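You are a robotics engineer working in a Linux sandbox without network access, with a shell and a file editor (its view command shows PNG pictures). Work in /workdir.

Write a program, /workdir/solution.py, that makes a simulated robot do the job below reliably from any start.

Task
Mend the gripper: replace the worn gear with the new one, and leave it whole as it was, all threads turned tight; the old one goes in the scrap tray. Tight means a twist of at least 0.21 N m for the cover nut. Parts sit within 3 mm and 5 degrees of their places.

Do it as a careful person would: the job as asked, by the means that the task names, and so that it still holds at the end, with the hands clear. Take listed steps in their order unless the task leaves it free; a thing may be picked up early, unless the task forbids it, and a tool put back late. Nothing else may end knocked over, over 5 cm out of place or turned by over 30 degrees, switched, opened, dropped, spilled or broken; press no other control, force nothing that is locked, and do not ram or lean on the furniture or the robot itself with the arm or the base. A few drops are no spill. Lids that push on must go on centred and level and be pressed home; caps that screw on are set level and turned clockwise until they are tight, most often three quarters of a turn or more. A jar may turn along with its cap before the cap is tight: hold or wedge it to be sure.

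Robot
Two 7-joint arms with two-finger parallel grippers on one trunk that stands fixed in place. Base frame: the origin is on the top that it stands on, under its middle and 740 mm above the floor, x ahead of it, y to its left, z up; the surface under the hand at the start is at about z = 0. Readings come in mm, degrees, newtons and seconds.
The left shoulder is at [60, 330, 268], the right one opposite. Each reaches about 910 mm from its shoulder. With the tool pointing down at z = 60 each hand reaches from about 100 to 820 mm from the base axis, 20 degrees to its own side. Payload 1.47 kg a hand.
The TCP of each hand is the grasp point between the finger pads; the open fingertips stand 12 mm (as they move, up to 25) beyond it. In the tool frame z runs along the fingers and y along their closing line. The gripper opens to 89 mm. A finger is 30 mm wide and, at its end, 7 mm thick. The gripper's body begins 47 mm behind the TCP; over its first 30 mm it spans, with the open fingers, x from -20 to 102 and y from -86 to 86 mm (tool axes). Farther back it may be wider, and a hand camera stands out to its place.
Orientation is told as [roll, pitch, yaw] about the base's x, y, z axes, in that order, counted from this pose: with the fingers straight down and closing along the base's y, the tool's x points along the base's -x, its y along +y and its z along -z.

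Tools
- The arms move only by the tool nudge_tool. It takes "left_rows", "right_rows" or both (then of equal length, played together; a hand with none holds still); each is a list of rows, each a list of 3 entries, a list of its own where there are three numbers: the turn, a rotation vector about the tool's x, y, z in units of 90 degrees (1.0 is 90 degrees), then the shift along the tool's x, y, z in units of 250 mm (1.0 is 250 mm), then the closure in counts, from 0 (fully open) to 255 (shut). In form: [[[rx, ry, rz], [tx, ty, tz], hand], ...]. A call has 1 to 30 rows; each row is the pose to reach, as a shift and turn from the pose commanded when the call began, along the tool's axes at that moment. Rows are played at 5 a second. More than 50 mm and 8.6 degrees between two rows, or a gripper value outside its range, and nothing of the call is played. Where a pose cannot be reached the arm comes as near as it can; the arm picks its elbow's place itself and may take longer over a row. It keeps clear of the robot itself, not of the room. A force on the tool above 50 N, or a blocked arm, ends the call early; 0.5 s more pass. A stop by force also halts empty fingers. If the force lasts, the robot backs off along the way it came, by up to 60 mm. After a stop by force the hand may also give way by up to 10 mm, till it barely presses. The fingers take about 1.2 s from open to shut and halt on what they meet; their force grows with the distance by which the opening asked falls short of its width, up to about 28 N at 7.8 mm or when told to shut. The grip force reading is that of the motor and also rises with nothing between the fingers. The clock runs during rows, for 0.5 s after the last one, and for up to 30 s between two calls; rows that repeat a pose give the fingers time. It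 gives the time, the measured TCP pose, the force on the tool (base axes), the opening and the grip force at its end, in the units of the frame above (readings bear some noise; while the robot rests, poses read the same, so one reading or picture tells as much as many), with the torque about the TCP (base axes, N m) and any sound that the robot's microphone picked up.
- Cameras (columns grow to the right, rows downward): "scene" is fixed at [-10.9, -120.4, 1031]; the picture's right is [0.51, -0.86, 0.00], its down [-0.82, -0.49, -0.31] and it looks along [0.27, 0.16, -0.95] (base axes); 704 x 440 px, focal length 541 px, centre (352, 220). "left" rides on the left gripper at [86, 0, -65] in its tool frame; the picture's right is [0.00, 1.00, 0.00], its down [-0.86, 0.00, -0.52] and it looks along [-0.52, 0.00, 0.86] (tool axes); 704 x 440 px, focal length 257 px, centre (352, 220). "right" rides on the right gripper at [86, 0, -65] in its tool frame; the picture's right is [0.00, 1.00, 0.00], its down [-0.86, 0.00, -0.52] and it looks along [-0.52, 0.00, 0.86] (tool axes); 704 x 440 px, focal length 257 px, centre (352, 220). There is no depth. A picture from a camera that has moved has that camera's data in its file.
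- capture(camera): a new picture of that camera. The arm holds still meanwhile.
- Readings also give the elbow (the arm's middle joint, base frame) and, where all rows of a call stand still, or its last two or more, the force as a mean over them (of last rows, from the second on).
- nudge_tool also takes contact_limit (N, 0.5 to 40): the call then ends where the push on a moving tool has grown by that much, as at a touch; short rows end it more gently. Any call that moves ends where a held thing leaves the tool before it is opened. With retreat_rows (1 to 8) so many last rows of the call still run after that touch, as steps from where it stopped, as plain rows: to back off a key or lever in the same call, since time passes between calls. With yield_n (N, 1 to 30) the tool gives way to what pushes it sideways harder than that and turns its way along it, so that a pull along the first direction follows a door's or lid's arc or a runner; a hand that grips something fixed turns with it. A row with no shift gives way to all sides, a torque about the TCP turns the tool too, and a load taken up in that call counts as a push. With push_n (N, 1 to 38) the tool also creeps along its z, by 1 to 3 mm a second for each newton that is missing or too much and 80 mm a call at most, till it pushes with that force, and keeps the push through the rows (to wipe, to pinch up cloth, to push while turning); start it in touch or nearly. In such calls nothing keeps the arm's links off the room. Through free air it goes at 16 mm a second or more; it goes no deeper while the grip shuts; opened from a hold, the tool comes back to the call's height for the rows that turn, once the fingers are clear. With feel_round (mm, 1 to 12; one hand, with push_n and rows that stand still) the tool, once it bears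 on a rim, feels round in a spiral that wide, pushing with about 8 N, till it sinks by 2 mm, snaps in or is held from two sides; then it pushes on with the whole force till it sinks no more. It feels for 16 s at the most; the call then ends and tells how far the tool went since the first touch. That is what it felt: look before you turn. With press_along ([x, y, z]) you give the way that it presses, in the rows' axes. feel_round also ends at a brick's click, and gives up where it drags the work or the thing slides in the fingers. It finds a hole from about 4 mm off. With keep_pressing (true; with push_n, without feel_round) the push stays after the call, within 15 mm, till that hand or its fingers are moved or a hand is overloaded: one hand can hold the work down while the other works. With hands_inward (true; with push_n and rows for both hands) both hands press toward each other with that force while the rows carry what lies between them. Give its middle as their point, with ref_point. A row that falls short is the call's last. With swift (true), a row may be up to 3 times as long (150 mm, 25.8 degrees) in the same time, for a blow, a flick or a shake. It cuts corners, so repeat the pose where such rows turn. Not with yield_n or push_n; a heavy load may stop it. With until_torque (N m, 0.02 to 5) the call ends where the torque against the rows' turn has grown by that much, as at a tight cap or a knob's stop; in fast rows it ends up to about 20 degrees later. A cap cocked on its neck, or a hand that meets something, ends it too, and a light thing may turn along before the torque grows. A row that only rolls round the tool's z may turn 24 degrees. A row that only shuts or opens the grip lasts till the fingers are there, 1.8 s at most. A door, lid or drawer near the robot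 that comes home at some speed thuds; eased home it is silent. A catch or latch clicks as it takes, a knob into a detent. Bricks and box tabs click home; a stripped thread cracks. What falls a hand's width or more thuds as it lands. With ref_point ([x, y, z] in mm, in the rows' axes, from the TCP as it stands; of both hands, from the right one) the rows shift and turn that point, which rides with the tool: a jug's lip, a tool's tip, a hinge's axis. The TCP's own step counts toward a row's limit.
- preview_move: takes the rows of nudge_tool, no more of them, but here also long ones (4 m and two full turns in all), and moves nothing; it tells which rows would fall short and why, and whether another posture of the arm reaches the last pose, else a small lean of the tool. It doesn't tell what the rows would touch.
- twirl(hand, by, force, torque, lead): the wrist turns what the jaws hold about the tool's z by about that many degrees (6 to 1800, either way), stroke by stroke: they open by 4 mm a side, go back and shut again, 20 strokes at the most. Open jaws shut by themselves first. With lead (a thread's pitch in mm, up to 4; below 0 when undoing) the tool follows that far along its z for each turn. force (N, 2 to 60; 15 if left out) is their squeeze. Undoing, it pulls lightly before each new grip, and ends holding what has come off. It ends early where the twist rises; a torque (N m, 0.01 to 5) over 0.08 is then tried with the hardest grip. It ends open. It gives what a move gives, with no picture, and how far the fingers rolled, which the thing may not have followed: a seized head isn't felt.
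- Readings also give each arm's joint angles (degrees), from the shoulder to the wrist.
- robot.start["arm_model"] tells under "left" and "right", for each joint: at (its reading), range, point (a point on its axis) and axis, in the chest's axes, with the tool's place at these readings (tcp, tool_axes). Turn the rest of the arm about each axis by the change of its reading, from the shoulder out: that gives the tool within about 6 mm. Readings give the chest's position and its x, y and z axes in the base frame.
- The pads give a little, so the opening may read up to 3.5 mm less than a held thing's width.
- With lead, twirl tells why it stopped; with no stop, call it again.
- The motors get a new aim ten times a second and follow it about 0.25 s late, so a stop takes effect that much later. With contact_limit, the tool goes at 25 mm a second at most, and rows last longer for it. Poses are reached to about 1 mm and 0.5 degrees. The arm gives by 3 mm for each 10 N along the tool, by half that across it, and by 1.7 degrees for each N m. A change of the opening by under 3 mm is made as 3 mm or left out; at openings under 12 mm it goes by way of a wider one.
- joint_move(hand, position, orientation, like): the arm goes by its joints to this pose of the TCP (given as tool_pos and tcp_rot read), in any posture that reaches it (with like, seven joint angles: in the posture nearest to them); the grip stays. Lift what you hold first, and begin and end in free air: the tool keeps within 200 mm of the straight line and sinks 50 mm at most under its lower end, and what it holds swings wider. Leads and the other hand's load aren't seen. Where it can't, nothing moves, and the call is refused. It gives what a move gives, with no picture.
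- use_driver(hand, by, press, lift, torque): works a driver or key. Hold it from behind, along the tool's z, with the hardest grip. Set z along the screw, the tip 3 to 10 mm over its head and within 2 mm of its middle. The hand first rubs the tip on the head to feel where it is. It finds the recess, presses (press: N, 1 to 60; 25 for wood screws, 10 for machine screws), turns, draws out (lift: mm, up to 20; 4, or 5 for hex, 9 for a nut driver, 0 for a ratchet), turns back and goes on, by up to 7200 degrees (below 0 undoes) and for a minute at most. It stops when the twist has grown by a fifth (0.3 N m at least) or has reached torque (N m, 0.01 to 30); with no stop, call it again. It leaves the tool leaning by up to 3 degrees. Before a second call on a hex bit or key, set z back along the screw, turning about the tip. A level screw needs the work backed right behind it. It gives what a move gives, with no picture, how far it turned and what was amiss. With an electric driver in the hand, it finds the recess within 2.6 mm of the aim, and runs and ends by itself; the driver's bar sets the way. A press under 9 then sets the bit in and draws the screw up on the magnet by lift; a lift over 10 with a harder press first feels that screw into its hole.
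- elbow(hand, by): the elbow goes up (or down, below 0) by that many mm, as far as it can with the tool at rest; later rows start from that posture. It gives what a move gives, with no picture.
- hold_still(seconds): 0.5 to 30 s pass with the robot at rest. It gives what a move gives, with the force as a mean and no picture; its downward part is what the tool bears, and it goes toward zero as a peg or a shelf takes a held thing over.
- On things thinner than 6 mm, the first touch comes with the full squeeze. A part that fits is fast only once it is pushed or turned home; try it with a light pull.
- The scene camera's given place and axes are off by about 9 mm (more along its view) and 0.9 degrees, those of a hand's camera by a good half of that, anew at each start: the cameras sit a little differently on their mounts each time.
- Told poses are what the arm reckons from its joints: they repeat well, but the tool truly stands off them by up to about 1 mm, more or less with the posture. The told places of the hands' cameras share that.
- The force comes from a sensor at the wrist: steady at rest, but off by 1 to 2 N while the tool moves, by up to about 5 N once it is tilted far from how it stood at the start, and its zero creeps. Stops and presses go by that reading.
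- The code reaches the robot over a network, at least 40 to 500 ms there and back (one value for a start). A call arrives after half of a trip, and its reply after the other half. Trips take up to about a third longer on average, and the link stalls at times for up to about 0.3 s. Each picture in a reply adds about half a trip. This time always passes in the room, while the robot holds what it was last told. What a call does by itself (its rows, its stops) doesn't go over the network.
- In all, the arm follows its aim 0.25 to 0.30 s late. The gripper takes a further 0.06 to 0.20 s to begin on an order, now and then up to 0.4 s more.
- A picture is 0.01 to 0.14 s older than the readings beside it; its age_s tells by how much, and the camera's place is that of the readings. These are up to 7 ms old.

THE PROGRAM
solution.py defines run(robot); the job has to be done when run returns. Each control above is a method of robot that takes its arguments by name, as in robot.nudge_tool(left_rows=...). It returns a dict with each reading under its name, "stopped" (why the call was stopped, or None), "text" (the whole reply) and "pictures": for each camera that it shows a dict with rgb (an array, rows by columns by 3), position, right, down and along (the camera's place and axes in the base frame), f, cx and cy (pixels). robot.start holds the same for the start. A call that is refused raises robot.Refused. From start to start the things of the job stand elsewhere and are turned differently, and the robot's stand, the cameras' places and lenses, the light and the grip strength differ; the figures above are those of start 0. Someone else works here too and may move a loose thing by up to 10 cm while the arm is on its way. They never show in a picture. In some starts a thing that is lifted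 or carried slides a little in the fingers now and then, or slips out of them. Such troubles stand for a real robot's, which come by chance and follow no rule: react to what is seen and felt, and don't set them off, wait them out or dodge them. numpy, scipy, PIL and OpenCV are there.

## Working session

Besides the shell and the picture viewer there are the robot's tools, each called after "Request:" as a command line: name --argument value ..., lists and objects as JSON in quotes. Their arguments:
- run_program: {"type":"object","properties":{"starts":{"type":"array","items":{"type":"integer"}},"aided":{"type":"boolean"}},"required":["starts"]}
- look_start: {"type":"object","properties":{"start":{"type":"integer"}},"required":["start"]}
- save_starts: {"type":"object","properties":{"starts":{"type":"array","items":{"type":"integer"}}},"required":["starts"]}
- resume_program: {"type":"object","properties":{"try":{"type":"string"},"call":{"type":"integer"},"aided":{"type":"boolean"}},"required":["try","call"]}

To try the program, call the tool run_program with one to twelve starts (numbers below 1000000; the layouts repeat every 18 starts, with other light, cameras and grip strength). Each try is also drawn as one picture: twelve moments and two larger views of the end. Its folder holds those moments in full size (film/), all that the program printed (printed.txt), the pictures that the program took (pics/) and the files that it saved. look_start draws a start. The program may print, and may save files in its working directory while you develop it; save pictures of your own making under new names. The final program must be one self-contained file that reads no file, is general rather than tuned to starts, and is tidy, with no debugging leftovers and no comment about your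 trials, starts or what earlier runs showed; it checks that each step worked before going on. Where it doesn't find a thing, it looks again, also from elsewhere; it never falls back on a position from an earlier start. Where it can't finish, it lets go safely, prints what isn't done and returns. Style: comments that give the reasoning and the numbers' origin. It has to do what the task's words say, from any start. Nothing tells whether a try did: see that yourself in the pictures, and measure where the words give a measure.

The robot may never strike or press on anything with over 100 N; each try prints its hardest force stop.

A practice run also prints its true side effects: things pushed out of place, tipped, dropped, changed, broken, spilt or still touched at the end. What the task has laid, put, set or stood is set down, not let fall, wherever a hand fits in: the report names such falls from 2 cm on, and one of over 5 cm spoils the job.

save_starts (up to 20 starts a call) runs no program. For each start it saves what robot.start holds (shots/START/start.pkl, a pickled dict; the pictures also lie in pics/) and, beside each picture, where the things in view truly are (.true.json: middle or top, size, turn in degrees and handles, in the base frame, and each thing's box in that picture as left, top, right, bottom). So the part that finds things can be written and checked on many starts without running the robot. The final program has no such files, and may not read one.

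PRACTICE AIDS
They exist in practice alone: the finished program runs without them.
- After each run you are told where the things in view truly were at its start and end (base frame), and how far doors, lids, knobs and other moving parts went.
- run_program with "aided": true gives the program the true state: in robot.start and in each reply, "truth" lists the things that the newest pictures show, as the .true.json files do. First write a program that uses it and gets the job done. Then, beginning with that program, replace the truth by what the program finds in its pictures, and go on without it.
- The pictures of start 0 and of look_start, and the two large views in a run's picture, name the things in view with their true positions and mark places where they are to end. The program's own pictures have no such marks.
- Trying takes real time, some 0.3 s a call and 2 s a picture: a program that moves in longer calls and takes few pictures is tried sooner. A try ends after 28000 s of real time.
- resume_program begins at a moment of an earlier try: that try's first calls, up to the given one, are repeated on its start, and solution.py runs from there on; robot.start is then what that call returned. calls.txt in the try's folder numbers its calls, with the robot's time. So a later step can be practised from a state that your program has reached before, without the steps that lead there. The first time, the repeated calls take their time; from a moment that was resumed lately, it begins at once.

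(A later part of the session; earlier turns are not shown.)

```bash
cd /workdir && cat dev/p3_hand.py && sed -n 1,330p dev/p4_job.py
```

```text
# ---------------------------------------------------------------------------- the arms

# Level reach from the shoulder with the tool upright, from the arm's model with a margin.
# Each degree of lean takes the wrist 4.3 mm outward, and so both limits inward.
NEAR, FAR, GAIN_BY_LEAN, MOST_LEAN = 235.0, 670.0, 4.3, 32.0
ROLL_RANGE = 140.0                      # of the last joint's 175; the elbow's drift takes the rest
TOOL_LENGTH = 210.0                     # from the wrist's middle to the TCP
SHUT = 255


class Hand:
    """One arm, moved in base coordinates."""

    def __init__(self, robot, side):
        self.robot, self.side = robot, side
        self.sign = 1 if side == "left" else -1
        start = robot.start
        self.shoulder = (np.array(start["chest position"]) + np.array(start["chest axes"]).T
                         @ start["arm_model"][side]["point"][0])
        self.closure, self.held = 0, None
        self.read(start)
        self.aim_p, self.aim_R = self.p, self.R
        picture = start["pictures"][side]
        self.camera_place = self.R.T @ (picture["position"] - self.p)
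        told_axes = np.c_[picture["right"], picture["down"], picture["along"]]
        self.camera_axes = Rotation.from_matrix(self.R.T @ told_axes).as_matrix()
        self.mount = np.zeros(6)        # the camera's true shift and turn from that told place
        self.table_tint = None

    def read(self, reply):
        """Takes a reply's readings. Gives why its call stopped, or None."""
        self.p = np.array(reply[self.side + "_tool_pos"], float)
        angles = reply[self.side + "_tcp_rot"]
        self.R = Rotation.from_euler("xyz", angles, degrees=True).as_matrix() @ DOWN
        self.yaw, self.lean = float(angles[2]), math.hypot(*angles[:2])
        self.opening = float(reply[self.side + "_gripper_width"])
        self.pull = -float(reply[self.side + "_contact_force"][2])
        self.roll = float(reply[self.side + "_joint angles"][6])
        self.elbow = np.array(reply[self.side + "_elbow"], float)
        return reply.get("stopped")

    def reaches(self, place, lean=0.0):
        """Also for an array of places. Near the other shoulder the arm would have to duck."""
        own, other = (np.linalg.norm(place[..., :2] - self.shoulder[:2] * (1, k), axis=-1) for k in (1, -1))
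        wrist = own + GAIN_BY_LEAN * lean
        return (wrist > NEAR - 1) & (wrist < FAR) & (other > 210)

    def lean_for(self, place):
        return float(np.clip((NEAR - apart(place, self.shoulder)) / GAIN_BY_LEAN, 0, MOST_LEAN))

    def drawn_in(self, place, z):
        """Over that place at height z, or as near to it as the arm's length allows there."""
        far = math.sqrt(FAR ** 2 - (z + TOOL_LENGTH - self.shoulder[2]) ** 2)
        return at_height(self.shoulder + (place[:3] - self.shoulder) * min(1, far / apart(place, self.shoulder)), z)

    def facing(self, place):
        """The yaw with the camera beyond the place: the last joint is then in mid range,
        and a lean takes the wrist straight away from the shoulder."""
        return bearing(place[:2] - self.shoulder[:2]) + 180

    def turn_to(self, place, yaw):
        """The turn to that yaw which suits the last joint, and that joint's angle after it."""
        swing = wrap(self.facing(place) - self.facing(self.p))
        roll = wrap(self.roll + self.sign * (yaw - self.yaw - swing))
        return self.sign * (roll - self.roll) + swing, roll

    def play(self, poses, **options):
        """One call through these poses. Gives why it stopped, or None."""
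        rows = [[(to_rotvec(self.aim_R.T @ R) / 90).tolist(), (self.aim_R.T @ (p - self.aim_p) / 250).tolist(),
                 self.closure] for p, R in poses]
        stopped = self.read(self.robot.nudge_tool(**{self.side + "_rows": rows}, **options))
        # Rows count from the commanded pose, which is never told. The measured one is off it
        # by half a millimetre of stick and slip, so only a part of a small error is believed.
        place, axes = poses[-1]
        trust = 1.0 if stopped or np.linalg.norm(self.p - place) > 1.5 else 0.35
        self.aim_p = place + trust * (self.p - place)
        self.aim_R = axes @ from_rotvec(trust * to_rotvec(axes.T @ self.R))
        if self.held and self.opening < self.held.width / 3:
            raise Dropped()
        return stopped

    def follow(self, places, yaw=None, lean=None, step=35.0, **options):
        """Along straight lines through the places, by step a row, taking up the yaw and the
        lean (about the fingers' closing line) on the way. Gives why it stopped, or None."""
        first_yaw = bearing(self.aim_R[:, 1]) - 90
        turn = 0.0 if yaw is None else self.turn_to(places[-1], yaw)[0] + wrap(self.yaw - first_yaw)
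        tilt = to_rotvec(tool_axes(first_yaw).T @ self.aim_R)
        change = np.zeros(3) if lean is None else (0, -lean, 0) - tilt
        corners = np.array([self.aim_p, *places], float)
        lengths = np.r_[0, np.cumsum(np.linalg.norm(np.diff(corners, axis=0), axis=1) + 1e-6)]
        # A row may turn by 8.6 degrees at the most.
        count = math.ceil(max(lengths[-1] / step, (abs(turn) + np.linalg.norm(change)) / 7))
        poses = [(np.array([np.interp(share * lengths[-1], lengths, axis) for axis in corners.T]),
                  tool_axes(first_yaw + share * turn) @ from_rotvec(tilt + share * change))
                 for share in np.arange(1, count + 1) / count]
        for first in range(0, count, 24):               # 24 rows stay under half a turn
            chunk = poses[first:first + 24]
            stopped = self.play(chunk + chunk[-1:], **options)      # the arm lags by over a row
            if stopped:
                return stopped
            place, axes = chunk[-1]
            if np.linalg.norm(place - self.p) > 10 or np.linalg.norm(to_rotvec(axes.T @ self.R)) > 1.5:
                return "the arm fell short"
        return None

    def shift(self, rise, **options):
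        """Straight up or down. Gives why it stopped, or None."""
        return self.follow([self.aim_p + rise * UP], **options)

    def use(self, control, **arguments):
        """Calls a control that moves the arm by itself."""
        reply = control(hand=self.side, **arguments)
        self.read(reply)
        self.aim_p, self.aim_R = self.p, self.R
        return reply

    def go(self, places, yaw=None, lean=None, step=35.0):
        """A move through free air; if it is stopped, one more try at a creeping pace."""
        if self.follow(places, yaw, lean, step):
            rest = [at_height(self.p, max(self.p[2], *(p[2] for p in places))), *places[-2:]]
            stopped = self.follow(rest, yaw, lean, 5.0, contact_limit=15)
            if stopped:
                raise GiveUp(f"the {self.side} arm's way is not free ({stopped})")

    def travel(self, place, yaw=None, lean=0.0):
        """Up, across and down, so that the hand crosses at the greater of the two heights."""
        top = max(self.p[2], place[2])
        if top > self.p[2] + 3:
            self.go([self.drawn_in(self.p, top)])
        self.go([self.drawn_in(place, top), place], yaw, lean)
        if self.elbow[2] < self.shoulder[2] + 100:      # sagging further, it could sweep the table
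            self.use(self.robot.elbow, by=200)

    def stay(self, **options):
        return self.play([(self.aim_p, self.aim_R)] * 2, **options)

    def open(self, opening):
        self.held, self.closure = None, round(SHUT * (1 - opening / FULL_OPENING))
        self.stay()

    def shut(self):
        self.closure = SHUT
        self.stay()

    def twirl(self, **arguments):
        """Gives why it stopped (an empty text for no stop) and how far the fingers rolled."""
        self.held = None
        reply = self.use(self.robot.twirl, **arguments)
        stopped = reply["stopped"] or ""
        self.closure = SHUT if "still held" in stopped else round(SHUT * (1 - self.opening / FULL_OPENING))
        return stopped, abs(float(reply["fingers rolled"]))


# ---------------------------------------------------------------------------- the things

HIGH = 380.0                    # TCP height well above the leaflet, the tallest thing (265)
LOOK_UP = 115.0                 # TCP above a part's foot for a close look; clears the fixture too
CARRY_LOW = 38.0                # a carried part's foot clears the tray's rim (30) ...
CARRY_HIGH = FIXTURE_TOP + 8    # ... and the fixture only where it has to
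TRAY_FLOOR = 4.0
TIGHT = 0.26                    # N m: the 0.21 asked for, and the wrist sensor's error
THREAD_PITCH = 1.0
THREAD_TURN = 360 * (THREAD_START - NUT_SEAT) / THREAD_PITCH
HAND_RADIUS = 95.0              # the gripper's body spans 86 mm to either side
POST_CLEARANCE = 160.0          # nearer to the trunk's post than this x, the forearm would meet it
ATTEMPTS = 6


class Thing:
    """Something loose, with the pose where it was last seen or put.
    It looks the same after a turn by `period`; None stands for any turn."""

    def __init__(self, name, colour, size, height, model, period):
        self.name, self.colour, self.size, self.height = name, colour, np.array(size), height
        self.model, self.period = model, period
        self.oblong = size[0] != size[1]
        self.radius = math.hypot(*size) / 2 if self.oblong else size[0] / 2
        self.pose = None

    def distance(self, places):
        """Level distance from its outline; 0 within it."""
        local = (places[..., :2] - self.pose[:2]) @ rot_z(self.pose[5])[:2, :2]
        if self.oblong:
            return np.linalg.norm(np.maximum(abs(local) - self.size / 2, 0), axis=-1)
        return np.maximum(np.linalg.norm(local, axis=-1) - self.radius, 0)


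class Part(Thing):
    """Gripped by something round, `width` across, with the fingertips `tip` above its foot.
    In the gripper it sits at `y` and height `seat`, on a pin or studs that end at `entry`."""

    def __init__(self, name, colour, size, height, model, period, width, tip, y, seat, entry):
        super().__init__(name, colour, size, height, model, period)
        self.width, self.grip_height = width, tip + tip_reach(width)
        self.y, self.seat, self.entry = y, seat, entry
        self.in_hand = None             # its place and axes in the tool's frame


def make_gear(name, colour):
    return Part(name, colour, (35, 35), 8, GEAR, 30, width=18, tip=12, y=0, seat=GEAR_SEAT, entry=PIN_TOP)


def make_nut(name, stud):
    return Part(name, "brass", (28, 28), 12, NUT, None, width=27.5, tip=3.5, y=stud, seat=NUT_SEAT, entry=STUD_TOP)


class Job:
    def __init__(self, robot):
        self.hands = [Hand(robot, "left"), Hand(robot, "right")]
        self.main = self.helper = self.fixture = self.first_phase = None
        self.table = np.zeros(GRID_SHAPE, bool)         # where bare table has been seen
        self.tray = Thing("scrap tray", "red", (100, 130), 22, TRAY, 180)
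        self.cover = Part("cover", "teal", (76, 146), 5, COVER, 180,
                          width=36, tip=7.5, y=0, seat=COVER_SEAT, entry=STUD_TOP)
        self.worn, self.new = make_gear("worn gear", "brass"), make_gear("new gear", "grey")
        self.nuts = [make_nut("first nut", STUDS[0]), make_nut("second nut", STUDS[1])]
        self.things = [self.tray, self.cover, self.worn, self.new, *self.nuts]
        self.obstructed = []                            # places and yaws where fingers met something

    # ------------------------------------------------------------------------ places

    def on_fixture(self, y, z, turn=0.0):
        return level_pose(self.fixture[:3] + rot_z(self.fixture[5]) @ (0, y, 0), self.fixture[2] + z,
                          self.fixture[5] + turn)

    def home(self, part):
        return self.on_fixture(part.y, part.seat)

    def from_fixture(self, places):
        """Level distance from the fixture's outline; 0 within it."""
        local = (np.asarray(places)[..., :2] - self.fixture[:2]) @ rot_z(self.fixture[5])[:2, :2]
        return np.linalg.norm(local - np.clip(local, *FIXTURE_EXTENT), axis=-1)

    def room(self, but):
        """For each grid cell, the distance to anything but bare table and that one thing."""
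        free = self.table.copy()
        if but.pose is not None:
            free |= but.distance(GRID) < 25             # what it hides, seen aslant
        others = [thing.distance(GRID) for thing in self.things if thing is not but and thing.pose is not None]
        return np.min([depth_within(tidied(free, cv2.MORPH_CLOSE, 5)), self.from_fixture(GRID), *others], axis=0)

    def headroom(self):
        """For each grid cell, the distance to what may be tall, like the leaflet: any large
        patch that is neither bare table nor one of the job's things."""
        known = [self.from_fixture(GRID), *(thing.distance(GRID) for thing in self.things if thing.pose is not None)]
        low = tidied(self.table, cv2.MORPH_OPEN, 7) | (np.min(known, axis=0) < 25)
        return depth_within(tidied(low, cv2.MORPH_CLOSE, 15))

    def free_spot(self, part, hand, lean=0.0, wanted=50.0):
        """A pose on bare table, near to the fixture, with room for the part and the open
        fingers; if it can be had, as much room as wanted."""
        def distance(place):
            return np.linalg.norm(GRID - place[:2], axis=2)

        def lack(values, wanted):
            return 5 * np.maximum(wanted - values, 0)
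        room, headroom = self.room(part), self.headroom()
        usable = hand.reaches(GRID, lean) & (depth_within(self.main.reaches(GRID)) > 15)
        usable &= (GRID[..., 0] > POST_CLEARANCE) & (headroom > HAND_RADIUS)
        cost = distance(self.home(part)) + distance(hand.p) + lack(GRID[..., 0], POST_CLEARANCE + 25)
        cost += lack(headroom, HAND_RADIUS + 35) + lack(distance(self.rest_spot(self.helper)), 260)
        # An oblong part counts as two discs, one round each of its ends. The open fingers need
        # 45 mm unless the hand is free to choose its yaw, which a leaning one is not.
        needed = max(12 + (part.size[0] / math.sqrt(2) if part.oblong else part.radius), 45 if lean else 0)
        yaws = self.fixture[5] + np.array([0, 90]) if part.oblong and not lean else [self.held_pose(hand)[5]]
        options = []
        for yaw in yaws:
            end = rot_z(yaw)[:2, 1] * (part.size[1] - part.size[0]) / 2
            space = np.minimum(room[cell_of(GRID + end)], room[cell_of(GRID - end)])
            costs = np.where(usable & (space > needed), cost + 3 * lack(space, wanted), np.inf)
            options.append((costs.min(), level_pose(GRID.reshape(-1, 2)[costs.argmin()], 0, yaw)))
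        least, pose = min(options, key=lambda option: option[0])
        if least == np.inf:
            raise GiveUp(f"there is no room to lay down the {part.name}")
        return pose

    def route(self, hand, spot, lean):
        """Places from the held part to that spot, round a corner if that keeps it over bare
        table: whatever falls there stays upright and harms nothing."""
        start, end = self.held_pose(hand)[:2], spot[:2]
        room, headroom = self.room(hand.held), self.headroom()

        def cost(line):
            cells = cell_of(line)
            barred = ~hand.reaches(line, np.linspace(hand.lean, lean, len(line)))
            barred |= (headroom[cells] < HAND_RADIUS) | (line[:, 0] < POST_CLEARANCE)
            weights = 1 + 10 * (room[cells] < hand.held.radius + 5) + 100 * barred
            return np.linalg.norm(np.diff(line, axis=0), axis=1) @ weights[1:]
        offsets = np.linspace(-0.5, 0.5, 11) * apart(start, end)
        corners = [(start + end) / 2 + offset for offset in itertools.product(offsets, offsets)]
        return min((np.vstack([np.linspace(start, corner, 30), np.linspace(corner, end, 30)]) for corner in corners),
                   key=cost)

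    def lookout(self, hand, place, z):
        """The nearest spot to that place, at height z, where the hand is free to turn."""
        usable = hand.reaches(GRID) & (GRID[..., 0] > POST_CLEARANCE) & (self.headroom() > HAND_RADIUS + 10)
        distances = np.where(usable, np.linalg.norm(GRID - place[:2], axis=2), np.inf)
        return hand.drawn_in(at_height(GRID.reshape(-1, 2)[distances.argmin()], z), z)

    def rest_spot(self, hand):
        """High up and far from the fixture, but well within the table: walls stand at its edges."""
        contours = cv2.findContours(np.uint8(self.table), cv2.RETR_EXTERNAL, cv2.CHAIN_APPROX_SIMPLE)[0]
        edge = np.float32(GRID_CORNER + GRID_STEP * cv2.convexHull(max(contours, key=cv2.contourArea))[..., ::-1])

        def merit(spot):
            inside = cv2.pointPolygonTest(edge, (spot[0], spot[1]), True)
            return apart(spot, self.fixture) - 5 * max(0, 150 - inside)
        return max((at_height(hand.shoulder + rot_z(angle) @ (290, 0, 0), HIGH) for angle in range(-40, 41, 5)),
                   key=merit)

    def rest(self, hand):
        spot = self.rest_spot(hand)
        hand.travel(spot, hand.facing(spot) - hand.sign * 130)      # the camera on the robot's side

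    def roomiest(self, hand, thing, place, yaws):
        """Of these yaws at that place, the one with room for the open fingers and for the
        gripper's body, which is felt for at the corners of its outline."""
        room, headroom = self.room(thing), self.headroom()
        probes = np.array([(0, 30), (0, -30), (102, 30), (102, -30), (0, 86), (0, -86), (-45, 0)])

        def merit(yaw):
            spots = place[:2] + probes @ tool_axes(yaw)[:2, :2].T
            fingers = min(room[cell_of(spots[:2])].min(), 15)
            body = min(headroom[cell_of(spots[2:])].min(), 20) + min(self.from_fixture(spots[2:]).min(), 15) / 2
            met = sum(apart(place, where) < 10 and abs(wrap(yaw - tried, 180)) < 25 for where, tried in self.obstructed)
            awkward = hand.turn_to(place, yaw)[0] if hand.held else wrap(yaw - hand.facing(place))
            return 4 * fingers + 2 * body - abs(awkward) / 10 - 60 * met
        return max(yaws, key=merit)

    def sidestep(self, part, yaw):
        """The pads are 30 mm wide, so they can take a part well off their middle. Gives the
        shift that keeps the open fingers' corners off what the part lies next to."""
        room, axes, half = self.room(part), tool_axes(yaw), part.width / 2
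        corners = np.array(list(itertools.product((-16, 16), (-half - 19, -half, half, half + 19), [0]))) @ axes.T
        return max((step * axes[:, 0] for step in (0, -5, 5, -10, 10)),
                   key=lambda shift: min(room[cell_of(part.pose[:3] + corners + shift)].min(), 3))

    def stance(self, hand, thing):
        """Yaw and lean for gripping a thing where it lies."""
        facing, lean = hand.facing(thing.pose), hand.lean_for(thing.pose)
        if lean > 0 or thing is self.tray:
            return facing, lean
        turns = np.arange(-120, 121, 15)
        if thing.oblong:                # the wrist must also reach the yaw that puts it back
            turns = wrap(thing.pose[5] - self.fixture[5]) / 2 + np.arange(-45, 46, 15)
        return self.roomiest(hand, thing, thing.pose, facing + turns), 0.0

    # ------------------------------------------------------------------------ looking

    def look(self, hand):
        shot = Shot(hand)
        self.table |= shot.mask("table", 0)
        return shot

    def overviews(self):
        """Takes both hands from one wide view to the next, and gives the pictures of each."""
        # The hands start near these spots, from which they see the table's whole width.
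        for x, y, turn in ((260, 190, 135), (260, 190, 45), (300, 260, -45)):
            for hand in self.hands:
                spot = np.array([x, hand.sign * y, HIGH])
                hand.travel(spot, hand.facing(spot) - hand.sign * turn)
            yield [self.look(hand) for hand in self.hands]
            if self.fixture is not None:        # its outer ends show better from the places of rest
                for hand in self.hands:
                    self.rest(hand)
                yield [self.look(hand) for hand in self.hands]

    def survey(self):
        """Finds the fixture, the tray and the new gear from high up, and shares out the work."""
        for shots in self.overviews():
            if self.fixture is None:
                self.fixture = self.spot_fixture(shots)
            for thing, shot in itertools.product((self.tray, self.new), shots):
                if thing.pose is None:
                    thing.pose = self.spot(shot, thing)
            if all(pose is not None for pose in (self.fixture, self.tray.pose, self.new.pose)):
                break
        else:
            raise GiveUp("the gripper, the tray or the new gear is not to be seen")

        def margin(hand):
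            distances = [apart(self.home(nut), hand.shoulder) for nut in self.nuts]
            return min(min(distances) - NEAR, FAR - max(distances), FAR - apart(self.tray.pose, hand.shoulder))
        self.helper, self.main = sorted(self.hands, key=margin)
        if margin(self.main) < 0:
            raise GiveUp("neither arm reaches both the gripper and the tray")
        self.rest(self.helper)
        self.fixture = self.calibrate(self.main, WHOLE, ((0, 220, -120), (-62, 125, -110), (62, 125, -30),
                                                         (-90, 150, 30), (62, 150, 110), (0, 125, 70)))
        for part in (self.cover, self.worn, *self.nuts):
            part.pose = self.home(part)
        self.first_phase = self.mesh_phase()

    def spot_fixture(self, shots):
        """The leaflet shows it too, but only the real one fits the model at its true size."""
        fits = [fit([shot], WHOLE, pose + (0, 0, 0, 0, 0, turn), (15, 15, 10, 2, 2, 6), (14, 8, 4, 2, 1.5))
                for shot in shots for pose in shot.blobs("teal", COVER_SEAT + 5, self.cover.size)
                for turn in (0, 180)]
        pose, _, support = max(fits, key=lambda result: result[2], default=(None, None, 0))
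        return level_pose(pose, 0, pose[5]) if support > 0.6 else None

    def calibrate(self, hand, model, views):
        """Turning the hand over the fixture moves the camera's error round, but not the
        fixture: so one fit to all the views (y, height, turn) gives both. Gives the fixture's pose."""
        # The told camera places are off by about 5 mm and half a degree. From high up that
        # misplaces the fixture by up to 25 mm, while a fit finds home from 15 mm off.
        guesses = [self.fixture + (x, y, 0, 0, 0, 0) for x, y in itertools.product((0, -15, 15), repeat=2)]
        for rise in (0, 40):
            shots = []
            for y, z, turn in views:
                place = self.on_fixture(y, z + rise)[:3]
                hand.travel(place, hand.facing(place) + hand.sign * turn)
                shots.append(self.look(hand))
            fits = [fit(shots, model, guess, (10, 10, 0.5, 0, 0, 3), (24, 16, 8, 4, 2, 1.5, 1.5), (6, 6, 6, 1, 1, 1))
                    for guess in guesses]
            pose, mount, support = max(fits, key=lambda result: result[2])
            if support > model.enough:
                hand.mount = mount
                return pose
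        raise GiveUp(f"the {hand.side} camera's pictures do not fit the gripper")

    def measure(self, shot, thing, pose, slack=3.0):
        """The pose of a thing that stands level within slack of that pose, and the fit's support."""
        reaches = (3 + 2 * slack, 4, 2, 1.5)
        if thing.model is GEAR:         # one tooth looks like the next: try all phases first
            shifts, reaches = np.arange(-slack, slack + 1, 1.5), (2, 1.5, 1.5)
            pose = best_of([shot], GEAR, [pose + (x, y, 0, 0, 0, turn) for x, y, turn
                                          in itertools.product(shifts, shifts, range(-15, 15, 5))])
        pose, _, support = fit([shot], thing.model, pose, (5, 5, 0, 0, 0, 8 if thing.period else 0), reaches)
        return pose, support

    def spot(self, shot, thing, sure=False):
        """The thing's pose on the table, from that picture; None if it is not there."""
        others = [other for other in self.things if other is not thing and other.pose is not None]
        poses = [pose for pose in shot.blobs(thing.colour, thing.height, thing.size)
                 if all(apart(pose, other.pose) > 15 for other in others if other.colour == thing.colour)
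                 and min(apart(pose, hand.shoulder) for hand in self.hands) < FAR]
        if thing.pose is not None:
            poses.sort(key=lambda pose: apart(pose, thing.pose))
        for pose in poses:
            pose, support = self.measure(shot, thing, pose)
            if support > thing.model.enough or sure and support > FAINT and apart(pose, thing.pose) < 15:
                if thing.oblong and thing.pose is not None:         # keep track of which end is which
                    pose[5] = thing.pose[5] + wrap(pose[5] - thing.pose[5], 180)
                return pose
        return None

    def find(self, hand, thing):
        """Looks at a thing from close by till it is where the hand expects it, since others
        move things. Gives False if it has got out of this hand's reach."""
        height = CARRY_LOW + hand.held.grip_height if hand.held else LOOK_UP
        wider_views = [(120, 0), (120, 100), (220, -100)]       # rise and turn
        misses, sure = 0, False
        for _ in range(10):
            if not hand.reaches(thing.pose, hand.lean_for(thing.pose)):
                return False
            if misses:
                rise, turn = wider_views[misses - 1]
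                place = self.lookout(hand, thing.pose, height + rise)
                hand.travel(place, hand.facing(place) + turn)
            else:
                hand.travel(at_height(thing.pose, height), *self.stance(hand, thing))
            pose = self.spot(self.look(hand), thing, sure)
            if pose is None:
                misses += 1
                if misses > len(wider_views):
                    if thing is self.tray:
                        break
                    self.salvage(hand, thing)       # it may have toppled, or the light is poor
                    misses, sure = 0, True
                continue
            settled = misses == 0 and apart(pose, thing.pose) < 15
            thing.pose, misses = pose, 0
            if settled:
                return True
        raise GiveUp(f"the {thing.name} is not to be found")

    def hunt(self, hand, part):
        """The pose of a part that has fallen near its last one. Its height and tilt are not
        known, so it takes three pictures; a second round from higher up sees farther."""
        twins = [twin.pose for twin in self.things if twin is not part and twin.pose is not None
                 and (twin.model is part.model or twin.colour == part.colour)]
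```

```bash
cd /workdir && sed -n 330,800p dev/p4_job.py
```

```text
                 and (twin.model is part.model or twin.colour == part.colour)]
        for z in (170, 290):
            place, shots = self.lookout(hand, part.pose, z), []
            for turn in (-70, 0, 70):
                hand.travel(place, hand.facing(place) + turn)
                shots.append(Shot(hand))
            pose = fit_top(shots, part, twins)
            if pose is None and part.model.discs:
                # Its colour also shows on its twins, on the fixture and in the leaflet's pictures.
                others = [np.linalg.norm(GRID - twin[:2], axis=2) for twin in twins]
                clearance = np.min([self.from_fixture(GRID) + 20, self.headroom(), *others], axis=0)
                pose = fit_body(shots, part, clearance > 22)
            if pose is not None:
                if part.oblong:         # keep track of which end is which
                    pose[5] = part.pose[5] + wrap(pose[5] - part.pose[5], 180)
                return pose
        raise GiveUp(f"the {part.name} is not to be found")

    def held_pose(self, hand):
        place, axes = hand.held.in_hand
        return pose_of(hand.p + hand.R @ place, hand.R @ axes)

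    def note_grip(self, hand, part, pose):
        hand.held, part.pose = part, None
        part.in_hand = hand.R.T @ (pose[:3] - hand.p), hand.R.T @ axes_of(pose)

    def sits_in_hand(self, shot):
        """Whether the picture shows the held part where it was gripped, to about 2 mm."""
        part, pose = shot.hand.held, self.held_pose(shot.hand)
        seen, _, support = fit([shot], part.model, pose, (3, 3, 2, 3, 3, 5 if part.period else 0), (6, 3, 2, 1.5))
        if part.oblong:                 # its round hub may turn in the fingers; the long edges tell by how much
            pose[5] = seen[5]
            self.note_grip(shot.hand, part, pose)
        edges, pixels, _ = shot.trace(part.model, pose)
        moved = shot.project(edges[:, :3] @ axes_of(seen).T + seen[:3]) - pixels
        return support > 0.42 and np.sqrt((moved ** 2).sum(axis=1).mean()) < 4.5

    def sits_home(self, part):
        """Whether a look from above shows the part in its place, rather than stuck higher up.
        The pin or the studs fix it sideways, so one picture tells its height."""
        hand, home = self.main, self.home(part)
        hand.travel(at_height(home, part.seat + LOOK_UP - 20), hand.facing(home))
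        shot, fits = Shot(hand), []
        for rise in (0, 5, 10):
            pose = best_of([shot], part.model, [home + (0, 0, rise, 0, 0, turn)
                                                for turn in (range(-15, 15, 5) if part.model is GEAR else [0])])
            fits.append(fit([shot], part.model, pose, (0.5, 0.5, 3, 0, 0, 3 if part.period else 0), (4, 2, 1.5)))
        pose, _, support = max(fits, key=lambda result: result[2])
        return support > 0.4 and np.linalg.norm(pose[:3] - home[:3]) < 2.5

    # ------------------------------------------------------------------------ handling

    def reach_for(self, hand, part, yaw, lean=0.0):
        """Brings the open fingers round the part. Gives False if they meet something."""
        # If tool or part is aslant, a finger's lower corner drops by half its width times the sine.
        tip = part.grip_height - tip_reach(part.width) + 13 * math.sin(math.radians(lean + tilt_of(part.pose)))
        place = part.pose[:3] + tip * axes_of(part.pose)[:, 2] - tip_reach(part.width) * tool_axes(yaw, lean)[:, 2]
        if part.pose[2] < 5:
            place += self.sidestep(part, yaw)
        hand.open(part.width + 20)
        hand.travel(at_height(place, max(place[2] + 30, LOOK_UP)), yaw, lean)
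        if hand.follow([place], yaw, lean, step=5, contact_limit=8):
            self.obstructed.append((part.pose, yaw))
            return False
        return True

    def grip(self, hand, part, yaw, lean=0.0):
        """Gives whether the fingers hold the part."""
        if self.reach_for(hand, part, yaw, lean):
            hand.shut()
            if -4 < hand.opening - part.width < 2:      # the pads give by up to 3.5 mm
                centred = part.pose[:3] - hand.R[:, 1] * ((part.pose[:3] - hand.p) @ hand.R[:, 1])
                self.note_grip(hand, part, np.r_[centred, part.pose[3:]])
                return True
        self.let_go(hand, part)
        return False

    def let_go(self, hand, part):
        hand.open(part.width + 20)
        hand.go([at_height(hand.p, max(LOOK_UP, hand.p[2] + 45))], step=20)

    def pick(self, part):
        """The main hand takes a part from the table, upright. What it cannot reach so is
        first laid within its reach."""
        for _ in range(ATTEMPTS):
            if not (self.main.reaches(part.pose) and self.find(self.main, part) and self.main.reaches(part.pose)):
                self.bring_near(part)
            elif self.grip(self.main, part, self.main.yaw):
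                if abs(part.in_hand[0][0]) < 3:
                    return
                self.put_aside(self.main)       # where there is room to take it by its middle
        raise GiveUp(f"the {part.name} cannot be gripped")

    def bring_near(self, part):
        hand = self.main if apart(part.pose, self.main.shoulder) < NEAR else self.helper
        if hand is self.helper:
            self.rest(self.main)
            if not hand.mount.any():
                self.calibrate(hand, PLATE, ((0, 200, -90), (0, 140, 0), (0, 140, 90)))
        if not self.find(hand, part):
            raise GiveUp(f"the {part.name} is out of reach")
        yaw, lean = self.stance(hand, part)
        if self.grip(hand, part, yaw, lean):
            self.put_aside(hand, lean)
        if hand is self.helper:
            self.rest(hand)

    def lift_out(self, hand):
        """Straight up till the held part is off its pin or studs, and gently: it may bind."""
        rise = CARRY_HIGH - self.held_pose(hand)[2]
        if rise > 2 and hand.shift(rise, step=3, contact_limit=15):
            raise GiveUp(f"the {hand.held.name} is stuck")

    def carry(self, hand, spot, yaw, lean=0.0):
        """Takes the held part over that spot, no higher than it must be, lest it fall far."""
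        line = self.route(hand, spot, lean)
        over = self.from_fixture(line) < max(hand.held.radius, 30) + 8
        heights = np.where(over[:-1] | over[1:], CARRY_HIGH, CARRY_LOW)
        rise = heights[0] - self.held_pose(hand)[2]
        if abs(rise) > 2:
            hand.go([hand.p + rise * UP], step=15)
        if heights[0] < heights[-1] and abs(wrap(yaw - hand.yaw)) > 30:     # a long turn is made low down
            hand.go([hand.aim_p], yaw)
        offset = tool_axes(yaw, lean) @ hand.held.in_hand[0]
        way = [at_height(place, z) - offset for *ends, z in zip(line, line[1:], heights) for place in ends]
        hand.go(way, yaw, lean, step=20)

    def lower(self, hand, foot):
        """Down till the held part touches. Gives how far above that height its foot is then."""
        def gap():
            return self.held_pose(hand)[2] - foot
        if gap() < 26 or not hand.shift(14 - gap(), step=5, contact_limit=5):
            hand.shift(-5 - gap(), step=2, contact_limit=3.5)
        return gap()

    def lay_down(self, hand, lean=0.0):
        """Sets the held part on bare table."""
        part = hand.held
        for _ in range(ATTEMPTS):
            spot = self.free_spot(part, hand, lean)
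            yaws = hand.facing(spot) + np.array([0] if lean else range(-120, 121, 15))
            if part.oblong:
                yaws = hand.yaw + spot[5] - self.held_pose(hand)[5] + np.array([0, 180])
            self.carry(hand, spot, self.roomiest(hand, part, spot, yaws), lean)
            if self.lower(hand, 0) < 13:        # it may have slid down by the fingers' overlap
                pose = self.held_pose(hand)
                part.pose = level_pose(pose, 0, pose[5])
                self.let_go(hand, part)
                return
            self.table[np.linalg.norm(GRID - spot[:2], axis=2) < part.radius + 20] = False     # taken since
        raise GiveUp(f"the {part.name} finds no bare table")

    def put_aside(self, hand, lean=0.0):
        """Sees to it that the held part ends on the table."""
        try:
            if self.from_fixture(hand.p) == 0:
                self.lift_out(hand)
            self.lay_down(hand, lean)
        except Dropped:
            self.retrieve(hand)

    def retrieve(self, hand):
        """After a slip: gets the part back onto the table, upright."""
        part = hand.held
        part.pose, hand.held = self.held_pose(hand), None
        hand.go([at_height(hand.p, max(hand.p[2], LOOK_UP))], step=20)
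        self.salvage(hand, part)

    def salvage(self, hand, part):
        for _ in range(2 * ATTEMPTS):
            hand.open(FULL_OPENING)
            expected, part.pose = part.pose, self.hunt(hand, part)
            if apart(part.pose, expected) > 70:         # too far off to be measured well
                continue
            height, tilt = part.pose[2], tilt_of(part.pose)
            if tilt < 7 and (height < 2.5 or part is self.worn and self.within_tray(part.pose)):
                part.pose = level_pose(part.pose, 0, part.pose[5])
                return
            if self.headroom()[cell_of(part.pose)] < 45 or not hand.reaches(part.pose, MOST_LEAN / 2):
                break
            if tilt > 25 and part.model.discs:
                self.tip_up(hand, part)
                continue
            yaw, lean = self.stance(hand, part)
            if self.grip(hand, part, yaw, lean):
                self.put_aside(hand, lean)
                return
        raise GiveUp(f"the fallen {part.name} cannot be set upright")

    def tip_up(self, hand, part):
        """Takes a tumbled part by its rim and sets it down with the hand swung over. The
        gripper's body clears the table from 20 degrees on the camera's side to 60 on the other;
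        that swing topples the part at least into its next resting tilt."""
        axis, tilt = axes_of(part.pose)[:, 2], tilt_of(part.pose)
        radius, foot, top = part.model.discs[0]
        middle = part.pose[:3] + axis * (foot + top) / 2
        yaw = bearing(axis) + 180 if tilt < 170 else self.stance(hand, part)[0]
        camera = middle + tool_axes(yaw) @ (100, 0, 0)
        lean = 20 if min(self.from_fixture(camera), self.headroom()[cell_of(camera)]) > 25 else 0
        # For gripping and carrying it counts as an upright lump as wide as that rim.
        lump = copy(part)
        lump.pose, lump.width = level_pose(middle), 2 * radius
        lump.grip_height = max(middle[2] - 11, 2) + tip_reach(lump.width)
        part.pose = None
        if not self.grip(hand, lump, yaw, lean):
            part.pose = lump.pose
            return
        with suppress(Dropped):
            # The hand swings across the arm's direction, which keeps the wrist in mid range.
            spot, headroom = self.free_spot(lump, hand, wanted=140), self.headroom()
            yaws = hand.facing(spot) + np.array([-90, 90])
            wrists = np.array([spot[:3] - TOOL_LENGTH * tool_axes(yaw, -60)[:, 2] for yaw in yaws])
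            yaw = yaws[np.minimum(headroom[cell_of(wrists)], self.from_fixture(wrists)).argmax()]
            self.carry(hand, spot, yaw, lean)
            lean = max(lean - tilt, -60)
            place = at_height(spot, 45) - tip_reach(lump.width) * tool_axes(yaw, lean)[:, 2]
            hand.follow([place], yaw, lean, contact_limit=10)
            hand.shift(-45, step=2, contact_limit=4)
        part.pose = level_pose(hand.p + tip_reach(lump.width) * hand.R[:, 2])
        self.let_go(hand, lump)

    def within_tray(self, pose):
        return self.tray.distance(pose) == 0 and pose[2] < TRAY_FLOOR + 3

    def take_hold(self, part):
        """Grips the cover or a gear where it sits in the gripper."""
        hand = self.main
        for _ in range(ATTEMPTS):
            part.pose = self.home(part)
            if self.grip(hand, part, hand.facing(part.pose)):
                return
        raise GiveUp(f"the {part.name} cannot be gripped")

    def insert(self, seat, turn, wary):
        """Slides the held part over its pin or studs; if wary, only when the picture shows it
        well gripped. Gives whether it went down to the seat."""
        hand = self.main
        part = hand.held
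        target = self.on_fixture(part.y, seat, turn)

        def hand_yaw():
            """Near the middle of the wrist's range; the cover goes back the same way round."""
            facing = hand.facing(target)
            if part.period is None:
                return facing
            fitting = wrap(hand.yaw + target[5] - self.held_pose(hand)[5] - facing)
            return facing + (fitting if part.oblong and abs(fitting) < ROLL_RANGE else wrap(fitting, part.period))
        self.carry(hand, target, hand_yaw())
        shot = Shot(hand)
        if not self.sits_in_hand(shot) and wary:
            return False
        # The arm's own error changes with its posture, so the fixture is measured from this one.
        held, box = self.held_pose(hand), [(*(-part.size / 2), 0), (*(part.size / 2), part.height)]
        shot.screens.append((held[:3], axes_of(held), np.array([box])))
        seen, _, support = fit([shot], PLATE, self.fixture, (0.5, 0.5, 0, 0, 0, 0.2))
        if support > 0.85:
            target[:2] = (seen[:3] + axes_of(seen) @ (0, part.y, 0))[:2]
        yaw = hand_yaw()
        # The play is half a millimetre. The joints stick on small moves, so the last errors
        # are taken out while the hand sinks.
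        for gap in (8, 5, 2.5):
            place = at_height(target, self.fixture[2] + part.entry + gap) - tool_axes(yaw) @ part.in_hand[0]
            if hand.follow([place], yaw, 0.0, step=3, contact_limit=5):
                break
        if self.lower(hand, target[2]) > 2:
            hand.stay(push_n=6, feel_round=3)
        return self.held_pose(hand)[2] - target[2] < 2

    def set_in(self, part, seat, turn=0.0):
        """Takes a part from the table into the gripper; the fingers stay on it. If it has slid
        in the fingers or does not go in, it is laid down and gripped anew. Where three fresh
        grips look amiss, the light is more likely at fault: then touch has to decide."""
        for attempt in range(ATTEMPTS):
            try:
                self.pick(part)
                if self.insert(seat, turn, wary=attempt < 3):
                    part.pose = self.on_fixture(part.y, seat, turn)
                    return
                self.put_aside(self.main)
            except Dropped:
                self.retrieve(self.main)
        raise GiveUp(f"the {part.name} does not go into its place")

    # ------------------------------------------------------------------------ the steps

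    def centre_on_nut(self, nut, foot):
        hand = self.main
        place = self.on_fixture(nut.y, foot + nut.grip_height)[:3]
        hand.go([place], hand.facing(place), 0.0, step=3)

    def pull_off(self, nut):
        """Tries the nut with a light pull. Gives whether it came off its thread."""
        hand = self.main
        hand.shut()
        unloaded = hand.pull
        # The thread's very end can cling, unless the nut is turned and pulled at once.
        stopped = (hand.follow([hand.aim_p + 4 * UP], hand.yaw + 60, contact_limit=8)
                   or hand.shift(5, step=2, contact_limit=8))
        if not stopped and hand.pull - unloaded < 4:        # it weighs 0.7 N; the pads slide from 11 N on
            return True
        hand.open(nut.width + 15)
        self.centre_on_nut(nut, THREAD_START)
        return False

    def unscrew(self, nut):
        hand = self.main
        nut.pose = self.home(nut)
        if not self.reach_for(hand, nut, hand.facing(nut.pose)):
            raise GiveUp(f"the fingers do not get round the {nut.name}")
        turned = 0.0
        for _ in range(10):             # a call makes over two of the thread's six turns
            left = float(np.clip(THREAD_TURN + 180 - turned, 360, 1800))
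            stopped, rolled = hand.twirl(by=-left, force=40, lead=-THREAD_PITCH)
            turned += rolled
            if "still held" in stopped:
                break
            self.centre_on_nut(nut, min(NUT_SEAT + THREAD_PITCH * turned / 360, THREAD_START))
            if turned > THREAD_TURN and self.pull_off(nut):
                break
        else:
            raise GiveUp(f"the {nut.name} does not come off")
        self.note_grip(hand, nut, level_pose(hand.p, hand.p[2] - nut.grip_height))
        self.put_aside(hand)

    def take_off(self, part):
        self.take_hold(part)
        self.put_aside(self.main)

    def lies_in_tray(self):
        """Whether a look from above shows the worn gear within the tray's rim."""
        hand = self.main
        hand.open(FULL_OPENING)
        if not self.find(hand, self.tray):
            raise GiveUp("the tray is out of reach")
        brown = Shot(hand).mask(self.worn.colour, TRAY_FLOOR + self.worn.height)
        area = brown[self.tray.distance(GRID) == 0].sum() * GRID_STEP ** 2
        return area > 150               # of its 800 mm2, half may be lost in the hand's shadow

    def scrap_worn_gear(self):
        hand = self.main
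        self.take_hold(self.worn)
        for _ in range(ATTEMPTS):
            try:
                if hand.held:
                    self.lift_out(hand)
                else:
                    self.pick(self.worn)
                self.carry(hand, self.tray.pose, *self.stance(hand, self.tray))
                if not self.find(hand, self.tray):
                    raise GiveUp("the tray is out of reach")
                self.carry(hand, self.tray.pose, *self.stance(hand, self.tray))
                if self.lower(hand, TRAY_FLOOR) > 13:
                    self.put_aside(hand)
                    continue
                self.worn.pose = level_pose(self.held_pose(hand))
                self.let_go(hand, self.worn)
            except Dropped:
                self.retrieve(hand)
            if self.lies_in_tray():
                return
        raise GiveUp("the worn gear does not get into the tray")

    def mesh_phase(self):
        """How far the gear must be turned to suit the racks, told by where the jaws stand."""
        hand, sightings = self.main, []
        for z, turn in ((170, 90), (150, 60), (200, 110)):
            hand.travel(at_height(self.fixture, z), self.fixture[5] - hand.sign * turn)
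            shot = Shot(hand)
            poses, _, supports = zip(*(fit([shot], JAW, self.on_fixture(jaw, 0), (4, 4, 0, 0, 0, 0), (8, 4, 2, 1.5))
                                       for jaw in JAWS))
            sightings.append((min(supports), rot_z(self.fixture[5])[:, 1] @ (poses[1] - poses[0])[:3]))
            if min(supports) > JAW.enough:
                break
        support, span = max(sightings)
        if support < FAINT:
            raise GiveUp("the gripper's jaws are not to be seen")
        return math.degrees((span - (JAWS[1] - JAWS[0])) / 2 / PITCH_RADIUS)

    def install(self, part):
        """Puts in the new gear or the cover."""
        for _ in range(3):
            self.set_in(part, part.seat, self.mesh_phase() if part is self.new else 0.0)
            self.let_go(self.main, part)
            if self.sits_home(part):
                return
            self.take_off(part)
        raise GiveUp(f"the {part.name} does not sit in its place")

    def set_jaws(self):
        """If the racks have been pushed along, the gear drives them back."""
        hand = self.main
        for _ in range(3):
            phase = self.mesh_phase() - self.first_phase
            if abs(math.radians(phase)) * PITCH_RADIUS < 1.5:       # half of the 3 mm allowed
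                return
            self.take_hold(self.new)
            hand.follow([hand.aim_p], hand.yaw - phase, until_torque=0.15)
            self.new.pose = self.home(self.new)
            self.let_go(hand, self.new)
        raise GiveUp("the jaws do not go back to their places")

    def tighten(self, nut):
        """Turns the nut down its stud. Gives whether the wrist has felt the twist twice.
        Over many strokes the fingers may creep off its middle, which feigns a twist; so the
        end is turned in single strokes, each centred anew. A weak grip slips in half of them."""
        turned, felt, stroke = 0.0, 0, 120.0
        for _ in range(30):
            by = stroke if felt else float(np.clip(THREAD_TURN - turned, stroke, 1800))
            stopped, rolled = self.main.twirl(by=by, force=30, lead=THREAD_PITCH, torque=TIGHT)
            turned += rolled
            felt += "torque" in stopped
            self.centre_on_nut(nut, max(THREAD_START - THREAD_PITCH * turned / 360, NUT_SEAT))
            if felt == 2:
                return True
        return False

    def screw_on(self, nut):
        for _ in range(3):
            self.set_in(nut, THREAD_START)
            tight = self.tighten(nut)
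            self.let_go(self.main, nut)
            if tight and self.sits_home(nut):
                nut.pose = self.home(nut)
                return
            self.unscrew(nut)
        raise GiveUp(f"the {nut.name} does not get tight")

    def fetch_new_gear(self):
        """Comes first, so that nothing is taken apart unless the new gear can be had."""
        for _ in range(ATTEMPTS):
            if self.main.reaches(self.new.pose):
                return
            self.bring_near(self.new)
        raise GiveUp("the new gear cannot be brought within reach")

    def steps(self):
        return [("find the things", self.survey),
                ("fetch the new gear", self.fetch_new_gear),
                *((f"take off the {nut.name}", partial(self.unscrew, nut)) for nut in self.nuts),
                ("take off the cover", partial(self.take_off, self.cover)),
                ("scrap the worn gear", self.scrap_worn_gear),
                ("put in the new gear", partial(self.install, self.new)),
                ("check the jaws", self.set_jaws),
                ("put on the cover", partial(self.install, self.cover)),
                *((f"screw on the {nut.name}", partial(self.screw_on, nut)) for nut in self.nuts)]

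    def stand_down(self):
        """Ends with nothing held and the hands clear."""
        for hand in self.hands:
            with suppress(GiveUp, Dropped, hand.robot.Refused):
                if hand.held:
                    self.put_aside(hand)
            with suppress(GiveUp, hand.robot.Refused):
                if hand.p[2] < LOOK_UP + NUT_SEAT:
                    hand.open(min(hand.opening + 15, FULL_OPENING))
                    hand.go([at_height(hand.p, 250)], step=20)


def run(robot):
    job = Job(robot)
    steps = job.steps()
    try:
        while steps:
            steps[0][1]()
            steps.pop(0)
    except (GiveUp, robot.Refused) as reason:
        print(f"Stopped: {reason}. Not done: {', '.join(name for name, _ in steps)}.")
    job.stand_down()
```

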